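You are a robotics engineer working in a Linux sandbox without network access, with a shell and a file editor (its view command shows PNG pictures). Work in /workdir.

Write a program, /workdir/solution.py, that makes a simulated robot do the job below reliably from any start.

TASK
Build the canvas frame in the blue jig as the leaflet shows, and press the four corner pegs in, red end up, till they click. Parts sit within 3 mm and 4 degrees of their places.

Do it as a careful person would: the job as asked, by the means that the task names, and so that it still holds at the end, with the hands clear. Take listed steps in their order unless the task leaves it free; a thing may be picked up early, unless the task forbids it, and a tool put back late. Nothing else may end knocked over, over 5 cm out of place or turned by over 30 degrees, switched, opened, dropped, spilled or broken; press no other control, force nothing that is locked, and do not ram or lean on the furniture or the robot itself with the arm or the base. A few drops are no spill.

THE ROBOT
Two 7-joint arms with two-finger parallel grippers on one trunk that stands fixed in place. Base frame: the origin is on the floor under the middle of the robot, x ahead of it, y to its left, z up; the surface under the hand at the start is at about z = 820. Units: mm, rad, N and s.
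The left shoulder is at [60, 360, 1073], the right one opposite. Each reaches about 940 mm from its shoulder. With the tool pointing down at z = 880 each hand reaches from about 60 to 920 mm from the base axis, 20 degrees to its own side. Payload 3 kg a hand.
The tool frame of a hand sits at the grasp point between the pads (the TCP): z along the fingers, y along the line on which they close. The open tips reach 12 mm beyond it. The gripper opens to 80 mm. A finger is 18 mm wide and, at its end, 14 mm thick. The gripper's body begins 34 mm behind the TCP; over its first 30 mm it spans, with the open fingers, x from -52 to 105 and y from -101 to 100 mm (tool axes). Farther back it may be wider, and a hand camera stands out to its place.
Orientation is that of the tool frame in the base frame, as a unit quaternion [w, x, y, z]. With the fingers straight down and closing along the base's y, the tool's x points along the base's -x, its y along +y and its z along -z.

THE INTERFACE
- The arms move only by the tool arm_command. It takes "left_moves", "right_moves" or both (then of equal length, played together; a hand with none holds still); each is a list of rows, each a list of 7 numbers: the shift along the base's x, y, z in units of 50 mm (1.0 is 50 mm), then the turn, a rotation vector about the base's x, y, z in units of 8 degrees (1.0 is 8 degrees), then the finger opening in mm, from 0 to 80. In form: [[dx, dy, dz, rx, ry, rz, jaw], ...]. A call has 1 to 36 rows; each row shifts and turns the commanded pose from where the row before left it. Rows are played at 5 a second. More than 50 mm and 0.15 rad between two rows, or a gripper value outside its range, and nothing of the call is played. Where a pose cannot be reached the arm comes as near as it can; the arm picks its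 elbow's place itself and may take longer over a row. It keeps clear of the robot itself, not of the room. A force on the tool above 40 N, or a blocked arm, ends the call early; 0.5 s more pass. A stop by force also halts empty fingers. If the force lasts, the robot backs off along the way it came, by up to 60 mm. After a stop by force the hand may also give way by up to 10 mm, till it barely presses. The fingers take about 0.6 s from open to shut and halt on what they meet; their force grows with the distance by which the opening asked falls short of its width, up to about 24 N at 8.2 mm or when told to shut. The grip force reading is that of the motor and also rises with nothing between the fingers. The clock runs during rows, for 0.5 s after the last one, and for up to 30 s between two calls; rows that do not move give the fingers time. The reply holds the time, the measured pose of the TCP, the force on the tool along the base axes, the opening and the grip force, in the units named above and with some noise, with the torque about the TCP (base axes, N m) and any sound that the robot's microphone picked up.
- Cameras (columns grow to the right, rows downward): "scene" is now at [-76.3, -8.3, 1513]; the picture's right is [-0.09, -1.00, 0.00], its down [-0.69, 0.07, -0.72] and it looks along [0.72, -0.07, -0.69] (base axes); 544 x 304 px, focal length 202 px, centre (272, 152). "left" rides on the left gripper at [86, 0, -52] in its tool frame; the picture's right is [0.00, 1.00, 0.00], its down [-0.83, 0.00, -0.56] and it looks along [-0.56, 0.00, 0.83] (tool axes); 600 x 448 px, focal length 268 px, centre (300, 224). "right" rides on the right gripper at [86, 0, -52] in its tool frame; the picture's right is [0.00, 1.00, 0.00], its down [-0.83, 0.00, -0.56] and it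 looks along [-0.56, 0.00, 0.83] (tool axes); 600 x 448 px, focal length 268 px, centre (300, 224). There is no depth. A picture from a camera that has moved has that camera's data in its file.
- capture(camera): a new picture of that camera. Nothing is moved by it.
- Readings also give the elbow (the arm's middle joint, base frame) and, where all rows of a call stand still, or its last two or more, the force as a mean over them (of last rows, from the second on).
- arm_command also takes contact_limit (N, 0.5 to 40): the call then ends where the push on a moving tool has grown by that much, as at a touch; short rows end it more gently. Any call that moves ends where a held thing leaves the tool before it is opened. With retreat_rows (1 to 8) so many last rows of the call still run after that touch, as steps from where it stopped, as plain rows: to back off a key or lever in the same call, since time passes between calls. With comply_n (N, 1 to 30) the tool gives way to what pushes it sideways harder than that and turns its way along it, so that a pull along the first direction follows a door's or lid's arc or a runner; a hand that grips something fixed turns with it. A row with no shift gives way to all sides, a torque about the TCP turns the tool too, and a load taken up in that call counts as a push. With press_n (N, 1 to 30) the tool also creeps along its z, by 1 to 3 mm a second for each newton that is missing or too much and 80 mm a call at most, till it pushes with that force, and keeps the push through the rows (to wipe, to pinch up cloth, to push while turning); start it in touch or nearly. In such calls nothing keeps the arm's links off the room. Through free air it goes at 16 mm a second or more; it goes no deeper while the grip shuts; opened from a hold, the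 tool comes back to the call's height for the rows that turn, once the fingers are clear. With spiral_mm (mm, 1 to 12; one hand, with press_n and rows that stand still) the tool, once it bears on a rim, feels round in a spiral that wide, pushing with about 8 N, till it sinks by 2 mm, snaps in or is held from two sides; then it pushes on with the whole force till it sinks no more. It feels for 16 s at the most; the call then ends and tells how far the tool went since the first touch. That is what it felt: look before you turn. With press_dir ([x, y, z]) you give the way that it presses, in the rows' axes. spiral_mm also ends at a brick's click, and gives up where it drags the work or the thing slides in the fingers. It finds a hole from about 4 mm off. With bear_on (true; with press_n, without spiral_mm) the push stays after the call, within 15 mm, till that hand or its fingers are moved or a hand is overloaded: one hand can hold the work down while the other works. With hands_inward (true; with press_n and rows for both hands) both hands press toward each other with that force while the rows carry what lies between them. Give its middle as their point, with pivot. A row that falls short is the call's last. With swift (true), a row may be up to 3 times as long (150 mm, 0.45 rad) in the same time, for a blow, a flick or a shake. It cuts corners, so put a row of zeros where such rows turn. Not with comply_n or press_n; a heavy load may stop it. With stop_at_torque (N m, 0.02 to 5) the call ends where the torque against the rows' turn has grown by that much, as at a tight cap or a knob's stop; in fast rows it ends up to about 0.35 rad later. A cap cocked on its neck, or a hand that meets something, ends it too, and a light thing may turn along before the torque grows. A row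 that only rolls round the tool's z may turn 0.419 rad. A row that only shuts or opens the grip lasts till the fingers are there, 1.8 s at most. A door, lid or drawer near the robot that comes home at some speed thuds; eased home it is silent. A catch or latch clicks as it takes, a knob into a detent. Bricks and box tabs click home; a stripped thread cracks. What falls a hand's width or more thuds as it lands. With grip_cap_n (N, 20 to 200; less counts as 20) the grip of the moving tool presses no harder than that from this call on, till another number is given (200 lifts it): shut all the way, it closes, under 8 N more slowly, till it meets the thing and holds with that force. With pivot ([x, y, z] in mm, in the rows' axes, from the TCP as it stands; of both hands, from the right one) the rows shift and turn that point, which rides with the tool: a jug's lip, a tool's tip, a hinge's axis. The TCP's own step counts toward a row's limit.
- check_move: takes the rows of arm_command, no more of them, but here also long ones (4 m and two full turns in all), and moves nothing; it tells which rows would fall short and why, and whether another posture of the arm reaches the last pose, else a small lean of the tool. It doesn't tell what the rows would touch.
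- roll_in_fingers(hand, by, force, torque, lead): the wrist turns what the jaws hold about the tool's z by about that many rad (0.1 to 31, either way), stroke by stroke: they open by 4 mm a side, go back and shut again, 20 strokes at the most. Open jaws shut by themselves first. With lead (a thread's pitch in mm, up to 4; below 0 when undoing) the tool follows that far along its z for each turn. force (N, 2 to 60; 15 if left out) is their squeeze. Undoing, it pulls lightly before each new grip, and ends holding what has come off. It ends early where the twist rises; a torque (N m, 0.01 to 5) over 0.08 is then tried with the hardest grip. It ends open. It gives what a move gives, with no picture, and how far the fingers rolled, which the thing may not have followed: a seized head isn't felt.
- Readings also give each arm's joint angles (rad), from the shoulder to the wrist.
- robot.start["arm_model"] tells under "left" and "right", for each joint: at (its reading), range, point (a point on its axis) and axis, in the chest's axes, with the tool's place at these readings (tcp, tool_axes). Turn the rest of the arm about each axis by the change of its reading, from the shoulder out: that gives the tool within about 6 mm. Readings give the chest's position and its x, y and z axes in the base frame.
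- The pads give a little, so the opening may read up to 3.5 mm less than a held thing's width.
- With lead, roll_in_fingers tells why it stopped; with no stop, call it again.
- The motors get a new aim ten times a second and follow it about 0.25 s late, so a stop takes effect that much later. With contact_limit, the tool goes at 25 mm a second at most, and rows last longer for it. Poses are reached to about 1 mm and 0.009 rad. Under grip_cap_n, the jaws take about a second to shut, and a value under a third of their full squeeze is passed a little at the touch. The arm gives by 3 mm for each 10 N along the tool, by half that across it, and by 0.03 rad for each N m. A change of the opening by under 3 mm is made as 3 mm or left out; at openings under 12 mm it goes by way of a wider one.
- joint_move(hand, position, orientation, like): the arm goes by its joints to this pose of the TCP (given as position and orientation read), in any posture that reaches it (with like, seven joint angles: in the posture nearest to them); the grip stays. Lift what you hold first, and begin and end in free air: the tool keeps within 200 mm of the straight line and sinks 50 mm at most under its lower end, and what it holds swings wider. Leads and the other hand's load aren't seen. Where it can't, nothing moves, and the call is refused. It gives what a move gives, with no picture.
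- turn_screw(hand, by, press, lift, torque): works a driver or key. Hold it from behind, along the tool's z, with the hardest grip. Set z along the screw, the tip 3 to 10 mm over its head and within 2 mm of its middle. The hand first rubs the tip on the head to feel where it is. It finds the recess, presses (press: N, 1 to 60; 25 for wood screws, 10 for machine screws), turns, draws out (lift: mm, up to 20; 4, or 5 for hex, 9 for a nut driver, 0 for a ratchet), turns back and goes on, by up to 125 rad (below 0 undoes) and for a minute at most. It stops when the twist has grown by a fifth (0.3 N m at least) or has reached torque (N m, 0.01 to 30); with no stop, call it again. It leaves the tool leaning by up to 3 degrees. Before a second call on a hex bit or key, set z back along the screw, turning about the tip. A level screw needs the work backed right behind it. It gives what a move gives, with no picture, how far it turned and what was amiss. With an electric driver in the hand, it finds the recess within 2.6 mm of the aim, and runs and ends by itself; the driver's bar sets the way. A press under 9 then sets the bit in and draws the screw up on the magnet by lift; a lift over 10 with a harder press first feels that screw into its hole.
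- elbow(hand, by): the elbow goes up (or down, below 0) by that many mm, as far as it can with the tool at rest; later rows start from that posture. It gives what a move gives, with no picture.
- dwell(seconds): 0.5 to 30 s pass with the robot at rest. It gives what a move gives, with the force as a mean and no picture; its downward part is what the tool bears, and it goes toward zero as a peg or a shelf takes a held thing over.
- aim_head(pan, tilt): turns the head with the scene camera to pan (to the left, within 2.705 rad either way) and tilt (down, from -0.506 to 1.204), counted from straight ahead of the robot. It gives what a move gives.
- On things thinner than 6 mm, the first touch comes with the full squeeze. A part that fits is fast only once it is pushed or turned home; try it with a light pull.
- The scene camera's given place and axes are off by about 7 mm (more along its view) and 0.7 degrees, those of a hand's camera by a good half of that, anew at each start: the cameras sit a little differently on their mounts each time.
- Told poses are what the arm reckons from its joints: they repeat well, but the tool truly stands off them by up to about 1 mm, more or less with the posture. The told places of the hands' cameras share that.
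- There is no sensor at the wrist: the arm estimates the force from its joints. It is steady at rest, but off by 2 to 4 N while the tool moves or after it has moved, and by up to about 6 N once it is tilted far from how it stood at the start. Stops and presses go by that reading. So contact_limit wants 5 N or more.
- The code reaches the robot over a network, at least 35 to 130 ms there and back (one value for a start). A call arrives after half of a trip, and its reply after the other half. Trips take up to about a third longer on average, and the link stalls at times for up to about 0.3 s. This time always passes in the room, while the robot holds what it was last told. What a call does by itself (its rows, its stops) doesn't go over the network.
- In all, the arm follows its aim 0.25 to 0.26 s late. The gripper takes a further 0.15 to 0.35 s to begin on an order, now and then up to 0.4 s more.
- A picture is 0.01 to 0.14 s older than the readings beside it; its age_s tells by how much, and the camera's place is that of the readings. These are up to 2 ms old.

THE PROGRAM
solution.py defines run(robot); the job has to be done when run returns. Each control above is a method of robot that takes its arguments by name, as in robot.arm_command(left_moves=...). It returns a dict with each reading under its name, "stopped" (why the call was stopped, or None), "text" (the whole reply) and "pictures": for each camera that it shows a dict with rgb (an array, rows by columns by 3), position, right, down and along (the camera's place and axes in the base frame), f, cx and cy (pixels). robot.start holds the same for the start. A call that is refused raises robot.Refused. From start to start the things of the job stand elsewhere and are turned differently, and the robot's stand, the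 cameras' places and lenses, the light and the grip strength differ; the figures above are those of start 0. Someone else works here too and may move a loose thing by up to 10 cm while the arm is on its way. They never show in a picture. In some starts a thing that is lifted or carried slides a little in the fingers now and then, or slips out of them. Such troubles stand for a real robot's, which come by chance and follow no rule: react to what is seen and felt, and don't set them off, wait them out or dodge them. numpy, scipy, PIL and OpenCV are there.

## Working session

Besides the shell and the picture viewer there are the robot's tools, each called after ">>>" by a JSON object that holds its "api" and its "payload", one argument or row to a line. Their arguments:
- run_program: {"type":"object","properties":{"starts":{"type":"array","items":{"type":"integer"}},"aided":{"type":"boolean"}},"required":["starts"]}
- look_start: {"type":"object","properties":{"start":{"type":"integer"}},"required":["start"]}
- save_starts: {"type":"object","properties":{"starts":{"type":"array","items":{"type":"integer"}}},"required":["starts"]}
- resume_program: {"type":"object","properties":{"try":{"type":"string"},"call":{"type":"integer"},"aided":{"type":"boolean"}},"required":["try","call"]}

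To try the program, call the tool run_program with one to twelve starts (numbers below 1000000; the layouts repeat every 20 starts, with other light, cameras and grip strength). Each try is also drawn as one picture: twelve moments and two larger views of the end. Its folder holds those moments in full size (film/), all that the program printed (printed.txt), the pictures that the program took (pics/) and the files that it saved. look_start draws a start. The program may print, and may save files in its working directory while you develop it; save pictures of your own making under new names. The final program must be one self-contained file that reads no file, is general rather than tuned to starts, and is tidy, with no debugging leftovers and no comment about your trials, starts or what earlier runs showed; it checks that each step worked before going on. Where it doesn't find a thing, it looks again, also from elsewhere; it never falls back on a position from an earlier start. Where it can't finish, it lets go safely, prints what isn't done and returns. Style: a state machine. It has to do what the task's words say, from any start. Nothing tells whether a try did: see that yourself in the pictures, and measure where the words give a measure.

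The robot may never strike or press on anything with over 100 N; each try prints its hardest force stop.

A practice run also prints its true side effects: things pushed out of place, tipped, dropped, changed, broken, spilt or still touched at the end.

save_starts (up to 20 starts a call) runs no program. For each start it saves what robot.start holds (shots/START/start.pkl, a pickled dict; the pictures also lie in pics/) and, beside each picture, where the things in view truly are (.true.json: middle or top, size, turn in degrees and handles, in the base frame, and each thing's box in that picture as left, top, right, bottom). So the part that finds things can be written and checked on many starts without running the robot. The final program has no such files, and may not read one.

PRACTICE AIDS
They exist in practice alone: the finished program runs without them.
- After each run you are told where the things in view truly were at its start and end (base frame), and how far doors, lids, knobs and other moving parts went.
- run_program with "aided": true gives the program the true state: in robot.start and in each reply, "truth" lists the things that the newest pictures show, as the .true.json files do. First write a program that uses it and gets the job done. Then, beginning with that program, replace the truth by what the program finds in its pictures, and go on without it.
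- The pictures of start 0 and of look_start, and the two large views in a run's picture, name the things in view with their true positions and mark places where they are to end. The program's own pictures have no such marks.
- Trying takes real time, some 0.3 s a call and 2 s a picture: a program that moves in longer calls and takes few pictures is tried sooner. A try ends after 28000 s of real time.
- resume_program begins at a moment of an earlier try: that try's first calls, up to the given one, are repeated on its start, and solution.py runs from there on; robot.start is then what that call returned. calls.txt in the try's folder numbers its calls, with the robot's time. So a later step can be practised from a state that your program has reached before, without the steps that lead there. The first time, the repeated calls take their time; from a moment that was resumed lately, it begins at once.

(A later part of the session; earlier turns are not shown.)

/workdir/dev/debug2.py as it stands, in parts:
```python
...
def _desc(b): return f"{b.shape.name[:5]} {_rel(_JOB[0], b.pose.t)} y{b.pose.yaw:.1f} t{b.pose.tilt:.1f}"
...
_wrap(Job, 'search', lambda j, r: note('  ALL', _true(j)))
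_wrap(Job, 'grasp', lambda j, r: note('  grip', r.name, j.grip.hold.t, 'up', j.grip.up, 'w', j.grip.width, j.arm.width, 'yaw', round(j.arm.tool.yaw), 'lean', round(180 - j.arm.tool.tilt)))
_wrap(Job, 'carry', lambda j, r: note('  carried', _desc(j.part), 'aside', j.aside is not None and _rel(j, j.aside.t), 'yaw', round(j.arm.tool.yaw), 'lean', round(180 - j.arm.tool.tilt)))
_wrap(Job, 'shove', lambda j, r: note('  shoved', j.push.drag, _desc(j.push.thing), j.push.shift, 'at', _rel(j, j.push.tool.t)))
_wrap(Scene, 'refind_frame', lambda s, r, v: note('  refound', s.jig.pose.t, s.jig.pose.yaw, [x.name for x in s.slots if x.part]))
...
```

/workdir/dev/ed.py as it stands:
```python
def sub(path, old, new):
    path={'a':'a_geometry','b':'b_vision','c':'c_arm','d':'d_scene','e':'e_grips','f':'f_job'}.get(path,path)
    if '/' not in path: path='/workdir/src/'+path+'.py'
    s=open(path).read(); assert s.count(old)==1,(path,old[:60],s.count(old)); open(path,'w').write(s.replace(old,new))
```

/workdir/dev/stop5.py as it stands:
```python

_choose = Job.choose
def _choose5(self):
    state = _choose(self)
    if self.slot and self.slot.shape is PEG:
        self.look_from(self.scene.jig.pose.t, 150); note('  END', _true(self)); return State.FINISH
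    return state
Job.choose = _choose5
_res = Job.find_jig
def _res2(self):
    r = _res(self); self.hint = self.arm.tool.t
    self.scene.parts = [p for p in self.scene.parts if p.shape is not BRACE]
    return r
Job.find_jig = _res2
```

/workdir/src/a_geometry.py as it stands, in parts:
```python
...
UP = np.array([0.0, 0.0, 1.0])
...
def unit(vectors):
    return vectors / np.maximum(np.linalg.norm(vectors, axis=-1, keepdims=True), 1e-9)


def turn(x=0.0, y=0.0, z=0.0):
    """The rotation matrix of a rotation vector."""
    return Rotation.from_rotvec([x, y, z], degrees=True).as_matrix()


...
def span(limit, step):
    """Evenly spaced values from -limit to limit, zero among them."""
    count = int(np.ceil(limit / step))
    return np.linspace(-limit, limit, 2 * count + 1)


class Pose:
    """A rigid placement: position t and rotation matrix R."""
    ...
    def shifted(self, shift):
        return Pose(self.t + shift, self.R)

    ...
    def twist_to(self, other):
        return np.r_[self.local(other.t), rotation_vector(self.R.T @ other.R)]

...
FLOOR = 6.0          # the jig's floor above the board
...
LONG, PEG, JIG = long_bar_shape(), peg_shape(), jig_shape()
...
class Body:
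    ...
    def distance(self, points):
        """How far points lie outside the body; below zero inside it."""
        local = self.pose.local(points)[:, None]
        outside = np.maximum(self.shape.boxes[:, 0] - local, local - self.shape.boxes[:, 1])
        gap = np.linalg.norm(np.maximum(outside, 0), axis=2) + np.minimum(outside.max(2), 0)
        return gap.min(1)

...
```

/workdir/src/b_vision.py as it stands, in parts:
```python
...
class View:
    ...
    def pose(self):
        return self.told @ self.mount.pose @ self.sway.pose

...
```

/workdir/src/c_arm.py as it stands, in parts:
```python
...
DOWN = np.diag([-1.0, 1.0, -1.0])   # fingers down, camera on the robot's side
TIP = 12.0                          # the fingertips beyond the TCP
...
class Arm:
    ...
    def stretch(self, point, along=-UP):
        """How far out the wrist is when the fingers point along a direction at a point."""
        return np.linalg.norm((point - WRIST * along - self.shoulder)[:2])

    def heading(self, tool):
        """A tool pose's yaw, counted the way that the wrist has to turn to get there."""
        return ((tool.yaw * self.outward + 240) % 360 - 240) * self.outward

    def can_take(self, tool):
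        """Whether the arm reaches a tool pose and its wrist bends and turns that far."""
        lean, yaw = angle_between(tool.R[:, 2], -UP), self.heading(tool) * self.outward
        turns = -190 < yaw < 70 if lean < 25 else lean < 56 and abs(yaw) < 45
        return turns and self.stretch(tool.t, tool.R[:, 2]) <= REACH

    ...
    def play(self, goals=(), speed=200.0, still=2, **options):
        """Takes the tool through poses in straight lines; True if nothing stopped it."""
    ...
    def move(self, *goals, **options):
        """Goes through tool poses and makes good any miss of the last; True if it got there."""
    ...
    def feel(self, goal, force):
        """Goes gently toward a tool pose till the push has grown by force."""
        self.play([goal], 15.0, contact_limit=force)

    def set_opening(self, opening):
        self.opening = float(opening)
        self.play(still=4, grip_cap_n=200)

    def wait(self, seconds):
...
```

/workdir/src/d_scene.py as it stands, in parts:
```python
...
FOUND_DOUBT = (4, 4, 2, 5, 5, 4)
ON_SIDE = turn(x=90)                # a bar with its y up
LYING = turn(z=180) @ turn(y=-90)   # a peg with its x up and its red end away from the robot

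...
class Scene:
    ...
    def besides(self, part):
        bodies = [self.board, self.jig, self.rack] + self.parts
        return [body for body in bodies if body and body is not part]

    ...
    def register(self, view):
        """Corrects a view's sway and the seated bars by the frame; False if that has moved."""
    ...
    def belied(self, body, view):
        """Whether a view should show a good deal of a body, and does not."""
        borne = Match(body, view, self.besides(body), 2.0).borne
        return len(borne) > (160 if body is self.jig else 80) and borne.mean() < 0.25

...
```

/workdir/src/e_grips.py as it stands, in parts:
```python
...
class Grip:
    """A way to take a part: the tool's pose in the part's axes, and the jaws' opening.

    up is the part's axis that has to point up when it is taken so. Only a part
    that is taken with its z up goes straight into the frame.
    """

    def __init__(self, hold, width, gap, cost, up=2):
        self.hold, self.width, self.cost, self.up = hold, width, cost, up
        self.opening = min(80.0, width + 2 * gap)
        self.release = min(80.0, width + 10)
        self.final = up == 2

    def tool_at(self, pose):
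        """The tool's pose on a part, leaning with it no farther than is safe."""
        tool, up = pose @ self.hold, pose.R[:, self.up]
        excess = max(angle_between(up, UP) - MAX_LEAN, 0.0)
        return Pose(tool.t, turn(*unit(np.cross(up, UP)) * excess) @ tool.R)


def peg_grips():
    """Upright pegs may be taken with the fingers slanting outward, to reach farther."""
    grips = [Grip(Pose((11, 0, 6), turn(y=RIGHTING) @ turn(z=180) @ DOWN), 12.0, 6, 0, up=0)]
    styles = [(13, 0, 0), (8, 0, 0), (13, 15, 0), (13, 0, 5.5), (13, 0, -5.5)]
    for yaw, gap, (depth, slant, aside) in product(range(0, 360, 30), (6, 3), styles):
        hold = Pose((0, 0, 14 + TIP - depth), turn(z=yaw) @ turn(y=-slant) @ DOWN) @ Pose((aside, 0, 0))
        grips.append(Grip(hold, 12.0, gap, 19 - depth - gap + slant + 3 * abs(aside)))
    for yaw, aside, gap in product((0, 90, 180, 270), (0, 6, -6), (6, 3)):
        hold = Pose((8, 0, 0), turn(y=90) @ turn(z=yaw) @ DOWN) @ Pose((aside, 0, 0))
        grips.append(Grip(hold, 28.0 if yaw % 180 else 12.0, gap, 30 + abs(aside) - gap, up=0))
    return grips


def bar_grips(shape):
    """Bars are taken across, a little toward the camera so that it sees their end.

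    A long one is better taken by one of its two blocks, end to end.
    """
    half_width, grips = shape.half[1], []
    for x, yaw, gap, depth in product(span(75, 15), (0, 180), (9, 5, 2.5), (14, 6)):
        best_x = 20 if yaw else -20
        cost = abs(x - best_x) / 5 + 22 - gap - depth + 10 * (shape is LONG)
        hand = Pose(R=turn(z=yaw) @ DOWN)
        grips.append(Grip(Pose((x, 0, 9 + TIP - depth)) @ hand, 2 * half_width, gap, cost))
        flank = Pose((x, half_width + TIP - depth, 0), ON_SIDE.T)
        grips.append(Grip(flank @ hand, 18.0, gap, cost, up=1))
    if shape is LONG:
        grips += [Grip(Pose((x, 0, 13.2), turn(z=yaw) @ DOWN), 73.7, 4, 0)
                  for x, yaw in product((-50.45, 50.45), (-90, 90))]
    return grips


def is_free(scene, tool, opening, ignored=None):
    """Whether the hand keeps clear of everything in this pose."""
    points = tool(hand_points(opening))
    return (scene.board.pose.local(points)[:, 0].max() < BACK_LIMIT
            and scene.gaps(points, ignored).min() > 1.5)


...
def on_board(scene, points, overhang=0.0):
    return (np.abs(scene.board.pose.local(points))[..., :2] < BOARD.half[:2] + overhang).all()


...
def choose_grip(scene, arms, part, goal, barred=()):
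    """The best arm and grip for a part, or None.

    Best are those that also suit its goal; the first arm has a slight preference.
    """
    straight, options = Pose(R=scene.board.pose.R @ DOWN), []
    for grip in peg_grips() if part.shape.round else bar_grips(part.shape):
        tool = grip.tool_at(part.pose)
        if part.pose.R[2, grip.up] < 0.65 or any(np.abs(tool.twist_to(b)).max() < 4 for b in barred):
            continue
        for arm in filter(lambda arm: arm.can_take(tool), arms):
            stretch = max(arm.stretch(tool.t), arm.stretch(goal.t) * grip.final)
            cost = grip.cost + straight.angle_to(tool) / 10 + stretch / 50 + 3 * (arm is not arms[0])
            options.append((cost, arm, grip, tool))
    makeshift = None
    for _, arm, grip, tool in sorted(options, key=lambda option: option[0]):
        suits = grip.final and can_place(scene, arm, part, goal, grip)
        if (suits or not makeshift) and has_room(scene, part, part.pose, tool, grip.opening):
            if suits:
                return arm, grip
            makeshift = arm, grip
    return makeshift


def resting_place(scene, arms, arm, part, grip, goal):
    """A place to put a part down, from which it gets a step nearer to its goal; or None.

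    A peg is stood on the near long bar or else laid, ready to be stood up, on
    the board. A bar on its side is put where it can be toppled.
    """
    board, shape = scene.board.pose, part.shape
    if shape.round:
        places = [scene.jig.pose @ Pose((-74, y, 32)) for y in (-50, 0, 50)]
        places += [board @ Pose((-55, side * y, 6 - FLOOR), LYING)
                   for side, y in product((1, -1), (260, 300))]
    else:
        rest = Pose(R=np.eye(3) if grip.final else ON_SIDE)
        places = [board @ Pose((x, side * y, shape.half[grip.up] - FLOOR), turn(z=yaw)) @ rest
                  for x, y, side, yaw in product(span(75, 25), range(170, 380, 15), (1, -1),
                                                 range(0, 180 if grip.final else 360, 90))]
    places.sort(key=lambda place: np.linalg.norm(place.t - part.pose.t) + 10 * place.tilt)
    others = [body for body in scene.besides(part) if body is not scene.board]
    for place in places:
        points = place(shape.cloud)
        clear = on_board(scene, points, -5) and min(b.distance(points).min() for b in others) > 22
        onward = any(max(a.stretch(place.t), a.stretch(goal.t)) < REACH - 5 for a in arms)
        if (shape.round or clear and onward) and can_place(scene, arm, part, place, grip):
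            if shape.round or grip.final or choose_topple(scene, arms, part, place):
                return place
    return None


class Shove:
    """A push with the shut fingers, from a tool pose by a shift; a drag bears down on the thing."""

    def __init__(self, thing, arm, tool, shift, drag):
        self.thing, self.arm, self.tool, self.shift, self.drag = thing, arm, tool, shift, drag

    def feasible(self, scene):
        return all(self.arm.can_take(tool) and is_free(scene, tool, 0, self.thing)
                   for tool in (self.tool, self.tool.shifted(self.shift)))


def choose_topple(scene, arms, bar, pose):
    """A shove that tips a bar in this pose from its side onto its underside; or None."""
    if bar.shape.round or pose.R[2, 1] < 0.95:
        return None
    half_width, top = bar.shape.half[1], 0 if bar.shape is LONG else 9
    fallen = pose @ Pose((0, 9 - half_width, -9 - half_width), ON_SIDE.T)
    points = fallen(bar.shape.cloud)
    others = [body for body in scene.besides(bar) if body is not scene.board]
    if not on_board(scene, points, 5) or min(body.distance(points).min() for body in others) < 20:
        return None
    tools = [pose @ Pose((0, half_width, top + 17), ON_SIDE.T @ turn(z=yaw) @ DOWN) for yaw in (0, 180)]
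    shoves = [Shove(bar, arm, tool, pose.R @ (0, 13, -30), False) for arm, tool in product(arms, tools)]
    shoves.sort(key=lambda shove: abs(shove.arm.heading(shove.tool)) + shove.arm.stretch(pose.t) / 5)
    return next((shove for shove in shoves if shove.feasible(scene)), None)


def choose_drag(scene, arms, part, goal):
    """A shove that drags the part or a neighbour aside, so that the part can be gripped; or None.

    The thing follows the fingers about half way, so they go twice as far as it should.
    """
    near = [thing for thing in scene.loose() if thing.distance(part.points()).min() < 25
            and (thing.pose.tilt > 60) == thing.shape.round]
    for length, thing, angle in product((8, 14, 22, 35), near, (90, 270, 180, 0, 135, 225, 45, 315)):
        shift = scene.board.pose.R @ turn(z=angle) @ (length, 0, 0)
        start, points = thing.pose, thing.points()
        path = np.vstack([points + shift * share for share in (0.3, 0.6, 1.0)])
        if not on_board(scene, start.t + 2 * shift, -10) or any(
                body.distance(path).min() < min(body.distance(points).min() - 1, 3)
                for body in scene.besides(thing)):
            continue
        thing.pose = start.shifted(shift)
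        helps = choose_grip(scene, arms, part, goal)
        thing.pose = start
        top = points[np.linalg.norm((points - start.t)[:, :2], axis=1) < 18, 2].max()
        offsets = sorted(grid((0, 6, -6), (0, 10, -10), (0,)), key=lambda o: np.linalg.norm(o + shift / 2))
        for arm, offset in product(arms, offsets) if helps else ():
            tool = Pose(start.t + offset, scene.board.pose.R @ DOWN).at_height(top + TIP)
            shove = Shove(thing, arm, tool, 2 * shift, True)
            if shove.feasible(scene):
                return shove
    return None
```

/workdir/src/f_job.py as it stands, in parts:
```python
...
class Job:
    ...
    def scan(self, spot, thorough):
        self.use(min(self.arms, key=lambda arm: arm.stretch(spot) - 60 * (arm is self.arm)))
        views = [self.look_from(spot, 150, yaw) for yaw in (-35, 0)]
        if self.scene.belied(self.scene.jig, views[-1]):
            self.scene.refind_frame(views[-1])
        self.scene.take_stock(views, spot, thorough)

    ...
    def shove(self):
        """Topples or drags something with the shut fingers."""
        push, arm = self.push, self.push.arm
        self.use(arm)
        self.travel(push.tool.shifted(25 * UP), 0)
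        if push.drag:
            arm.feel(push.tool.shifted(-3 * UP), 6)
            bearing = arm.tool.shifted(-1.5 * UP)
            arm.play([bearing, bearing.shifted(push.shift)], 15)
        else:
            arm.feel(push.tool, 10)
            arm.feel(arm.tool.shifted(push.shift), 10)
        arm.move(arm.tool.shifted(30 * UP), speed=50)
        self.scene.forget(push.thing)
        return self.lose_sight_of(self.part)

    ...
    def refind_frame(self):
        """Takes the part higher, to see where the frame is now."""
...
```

```bash
cd /workdir/dev; cat > /tmp/e.py <<'E'
from ed import sub
sub('e','''    up is the part's axis that has to point up when it is taken so. Only a part
    that is taken with its z up goes straight into the frame.
    """

    def __init__(self, hold, width, gap, cost, up=2):
        self.hold, self.width, self.cost, self.up = hold, width, cost, up
''','''    rest is how the part has to lie to be taken so. Only a part that is taken
    upright goes straight into the frame.
    """

    def __init__(self, hold, width, gap, cost, rest=UPRIGHT):
        self.hold, self.width, self.cost, self.rest = hold, width, cost, rest
''')
sub('e','self.final = up == 2','self.final = rest is UPRIGHT')
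sub('e','pose @ self.hold, pose.R[:, self.up]','pose @ self.hold, pose.R @ self.rest[2]')
sub('e','12.0, 6, 0, up=0)]','12.0, 6, 0, LYING)]')
sub('e','30 + abs(aside) - gap, up=0))','30 + abs(aside) - gap, LYING))')
s=open('/workdir/src/e_grips.py').read()
a=s.index('    half_width, grips = shape.half[1], []'); b=s.index('def is_free')
s=s[:a]+'''    grips = []
    for rest, x, yaw, gap, depth in product((UPRIGHT, ON_SIDE, UPSIDE_DOWN), span(75, 15), (0, 180),
                                            (9, 5, 2.5), (14, 6)):
        _, half_width, top = np.abs(rest) @ shape.half
        hold = Pose(R=rest.T) @ Pose((x, 0, top + TIP - depth), turn(z=yaw) @ DOWN)
        cost = abs(x - (20 if yaw else -20)) / 5 + 22 - gap - depth + 10 * (shape is LONG)
        grips.append(Grip(hold, 2 * half_width, gap, cost, rest))
    if shape is LONG:
        grips += [Grip(Pose((x, 0, 14), turn(z=yaw) @ DOWN), 73.7, 4, 0)
                  for x, yaw in product((-50.45, 50.45), (-90, 90))]
    return grips


'''+s[b:]
a=s.index('class Shove:'); b=s.index('def choose_drag')
s=s[:a]+'''class Shove:
    """The shut fingers touch a thing's top in a tool pose, and go through shifts from there."""

    def __init__(self, thing, arm, tool, *shifts):
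        self.thing, self.arm, self.tool = thing, arm, tool
        self.shifts = [shift - 1.5 * UP for shift in (np.zeros(3), *shifts)]

    def feasible(self, scene):
        return all(self.arm.can_take(tool) and is_free(scene, tool, 0, self.thing)
                   for tool in map(self.tool.shifted, self.shifts))


def choose_topple(scene, arms, bar, pose):
    """A shove that tips a bar in this pose a quarter turn toward upright; or None.

    The fingers bear on its leading edge, and draw that forward and down.
    """
    if bar.shape.round or pose.tilt < 45 or np.abs(pose.R[2]).max() < 0.98:
        return None
    others, shoves = [body for body in scene.besides(bar) if body is not scene.board], []
    for way in [-pose.R[:, 2]] if pose.tilt < 135 else [pose.R[:, 1], -pose.R[:, 1]]:
        way = unit(way * (1, 1, 0))
        swept = np.vstack([pose(bar.shape.cloud) + length * way for length in (-8, 10, 28)])
        if not on_board(scene, swept, 5) or min(body.distance(swept).min() for body in others) < 3:
            continue
        ahead, top = np.abs([way, UP] @ pose.R) @ bar.shape.half
        for arm, y in product(arms, (way, -way)):
            tool = Pose(pose.t + (ahead + 8) * way + (top + TIP) * UP, np.c_[np.cross(UP, y), y, -UP])
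            shoves.append(Shove(bar, arm, tool, 9 * way, 12 * way - 9 * UP, 22 * way - 4 * UP))
    shoves.sort(key=lambda shove: abs(shove.arm.heading(shove.tool)) + shove.arm.stretch(pose.t) / 5)
    return next((shove for shove in shoves if shove.feasible(scene)), None)


'''+s[b:]
open('/workdir/src/e_grips.py','w').write(s)
sub('e','part.pose.R[2, grip.up] < 0.65','part.pose.R[2] @ grip.rest[2] < 0.65')
sub('e','''        rest = Pose(R=np.eye(3) if grip.final else ON_SIDE)
        places = [board @ Pose((x, side * y, shape.half[grip.up] - FLOOR), turn(z=yaw)) @ rest
                  for x, y, side, yaw in product(span(75, 25), range(170, 380, 15), (1, -1),
                                                 range(0, 180 if grip.final else 360, 90))]
    places.sort(key=lambda place: np.linalg.norm(place.t - part.pose.t) + 10 * place.tilt)
''','''        z = np.abs(grip.rest[2]) @ shape.half - FLOOR
        places = [board @ Pose((x, side * y, z), turn(z=yaw) @ grip.rest) for x, y, side, yaw
                  in product(span(75, 25), range(170, 380, 15), (1, -1), range(0, 360, 90))]
    places.sort(key=lambda place: np.linalg.norm(part.pose.twist_to(place)) + 10 * place.tilt)
''')
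sub('e','if shape.round or grip.final or choose_topple','if shape.round or place.tilt < 45 or choose_topple')
sub('e','A bar on its side is put where it can be toppled.','A bar that is not upright is put where it can be toppled.')
sub('e','''    The thing follows the fingers about half way, so they go twice as far as it should.
''','''    A peg rolls, so the fingers go twice as far as it should.
''')
sub('e','on_board(scene, start.t + 2 * shift, -10)','on_board(scene, start.t + shift, -15)')
sub('e','Shove(thing, arm, tool, 2 * shift, True)','Shove(thing, arm, tool, shift * (1 + thing.shape.round))')
sub('e','and (thing.pose.tilt > 60) == thing.shape.round]','and not (thing.shape.round and thing.pose.tilt < 60)]')
sub('e','key=lambda o: np.linalg.norm(o + shift / 2))','key=lambda o: np.linalg.norm(o + lead))')
sub('e','''        offsets = sorted(''','''        lead = shift / 2 * thing.shape.round
        offsets = sorted(''')
sub('d','''ON_SIDE = turn(x=90)                # a bar with its y up
''','''UPRIGHT = np.eye(3)
ON_SIDE = turn(x=90)                # a bar with its y up
UPSIDE_DOWN = turn(x=180)
''')
s=open('/workdir/src/f_job.py').read()
a=s.index('        if push.drag:'); b=s.index('        arm.move(arm.tool.shifted(30 * UP), speed=50)')
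s=s[:a]+'''        arm.feel(push.tool.shifted(-3 * UP), 6)
        arm.play([arm.tool.shifted(shift) for shift in push.shifts], 12)
'''+s[b:]
open('/workdir/src/f_job.py','w').write(s)
sub('c','''        self.play(still=4, grip_cap_n=200)
''','''        if not self.play(still=4, grip_cap_n=200):
            self.play(still=4)
''')
sub('f','''        if self.scene.belied(self.scene.jig, views[-1]):
            self.scene.refind_frame(views[-1])
''','''        if not all([self.scene.register(view) for view in views]):
            self.scene.refind_frame(views[-1])
''')
sub('/workdir/dev/debug2.py' if 'shoved' in open('/workdir/dev/debug2.py').read() else '/workdir/dev/debug.py',"j.push.drag, _desc(j.push.thing), j.push.shift,","len(j.push.shifts), _desc(j.push.thing), j.push.shifts[-1],")
sub('/workdir/dev/debug2.py' if 'grip.up' in open('/workdir/dev/debug2.py').read() else '/workdir/dev/debug.py',"'up', j.grip.up,","'up', int(np.abs(j.grip.rest[2]).argmax() * np.sign(j.grip.rest[2].sum())),")
E
PYTHONPATH=. python3 /tmp/e.py; cd ..; grep -n "grip.up\|\.drag\|push.shift\b" src/*.py; dev/mk.sh dev/_r0.py dev/stop5.py
```

```text
(no output)
```

```bash
cd /workdir; ls; ls dev src runs | head -120; wc -l src/*.py
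```

```text
__pycache__
dev
pics
runs
shots
solution.py
src
src_v1
src_v2
start0
view
dev:
_c.py
_r0.py
_r12.py
_r15.py
_x.py
_y.py
b1.py
base.py
brief.sh
c1.py
cal11.pkl
cal4.pkl
chaos.py
d1.py
d2.py
d3.py
d4.py
d5.py
d6.py
d7.py
debug.py
debug2.py
e1.py
e2.py
e3.py
e4.py
e5.py
ed.py
ev.py
fing.py
g1.py
geo.py
h1.py
h2.py
j1.py
j2.py
k1.py
k2.py
k3.py
lib.py
measure.py
measure2.py
mk.sh
mkresume.py
mont.py
p1.py
stop5.py
t1.py
t2.py
t3.py
t4.py

runs:
002_start4
003_start4
004_start4
005_start11
006_start0
006_start1
006_start2
006_start3
006_start5
006_start6
007_start10
007_start12
007_start13
007_start14
007_start15
007_start16
007_start17
007_start18
007_start19
007_start7
007_start8
007_start9
008_start0
008_start11
008_start15
008_start19
008_start3
008_start5
009_start4
010_start4
011_start12
011_start15
011_start8
012_start15
013_start15
014_start0
014_start12
014_start16
015_start16
016_start0
016_start12
016_start15
017_start12
018_start0
019_start0
020_start0
021_start0

src:
a_geometry.py
b_vision.py
c_arm.py
d_scene.py
e_grips.py
f_job.py
  255 src/a_geometry.py
  281 src/b_vision.py
  106 src/c_arm.py
  330 src/d_scene.py
  227 src/e_grips.py
  445 src/f_job.py
 1644 total
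```

>>> {"api": "resume_program", "payload": {
  "try": "014_start0",
  "call": 122,
  "aided": true
}}

```text
start 0: the program ran to its end; ended at 539 s after 120 calls; force stops 0; side effects: none; picture: runs/022_start0/film.png
truly, at the start (base frame, mm): squaring jig middle [621.0, -50.0, 855.0], turned -90.0 degrees; long frame bar middle [543.0, 218.0, 855.0], turned -90.0 degrees; short frame bar middle [621.0, -240.0, 855.0], turned 0.0 degrees; long frame bar middle [618.0, 218.0, 855.0], turned -90.0 degrees; short frame bar middle [621.0, -390.0, 855.0], turned 0.0 degrees; cross brace middle [621.0, -315.0, 855.0], turned 0.0 degrees; corner peg middle [701.0, 295.0, 860.0], turned -90.0 degrees; corner peg middle [701.0, 243.0, 860.0], turned -90.0 degrees; corner peg middle [701.0, 191.0, 860.0], turned -90.0 degrees; corner peg middle [701.0, 139.0, 860.0], turned -90.0 degrees; filbert brush middle [948.0, 203.0, 964.0], turned 126.0 degrees; muller middle [773.0, 335.0, 872.0], turned -90.0 degrees; round brush middle [938.0, 165.0, 934.0], turned -162.0 degrees; glaze cup middle [843.0, 245.0, 863.0], turned -90.0 degrees; rinsing jar middle [843.0, 135.0, 870.0], turned -90.0 degrees; tube cap middle [634.0, 371.0, 841.0], turned 91.0 degrees
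truly, at the end (base frame, mm): squaring jig middle [621.0, -50.0, 855.0], turned -90.0 degrees; long frame bar middle [547.0, -50.0, 861.0], turned -90.0 degrees; short frame bar middle [620.0, 54.0, 861.0], turned 0.0 degrees; long frame bar middle [695.0, -50.0, 861.0], turned -90.0 degrees; short frame bar middle [621.0, -154.0, 861.0], turned 0.0 degrees; cross brace middle [621.0, -50.0, 861.0], turned -180.0 degrees; corner peg middle [701.0, 139.0, 860.0], turned -90.0 degrees; paint tube middle [538.0, 442.0, 831.0], turned 91.0 degrees; sponge middle [573.0, -525.0, 838.0]; paint tube middle [586.0, 442.0, 831.0], turned 91.0 degrees; paint tube middle [634.0, 442.0, 831.0], turned 91.0 degrees; paint rag middle [571.0, -648.0, 821.0], its own corners [[503.0, -574.0, 821.0], [499.0, -712.0, 821.0], [637.0, -720.0, 821.0], [640.0, -582.0, 821.0]], 100% lying open; paint dish middle [713.0, 575.0, 830.0], turned -90.0 degrees; muller middle [773.0, 335.0, 872.0], turned -90.0 degrees; studio bench spare tubes drawer middle [583.0, -528.0, 659.0], slid to 0.0 (shut 0.0, open 523.0); hair dryer power switch middle [784.0, -627.0, 884.0], turned to -0.0 degrees (shut 0.0, open 50.0)
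truly, parts that move: studio bench spare tubes drawer slides from 0 (shut) to 523 (open) mm: 0 at the start, 0 to 0 on the way, 0 at the end; hair dryer power switch turns from 0 (shut) to 50 (open) degrees: -0 at the start, -0 to -0 on the way, -0 at the end
Not done: far right peg, near right peg, far left peg, near left peg.
```

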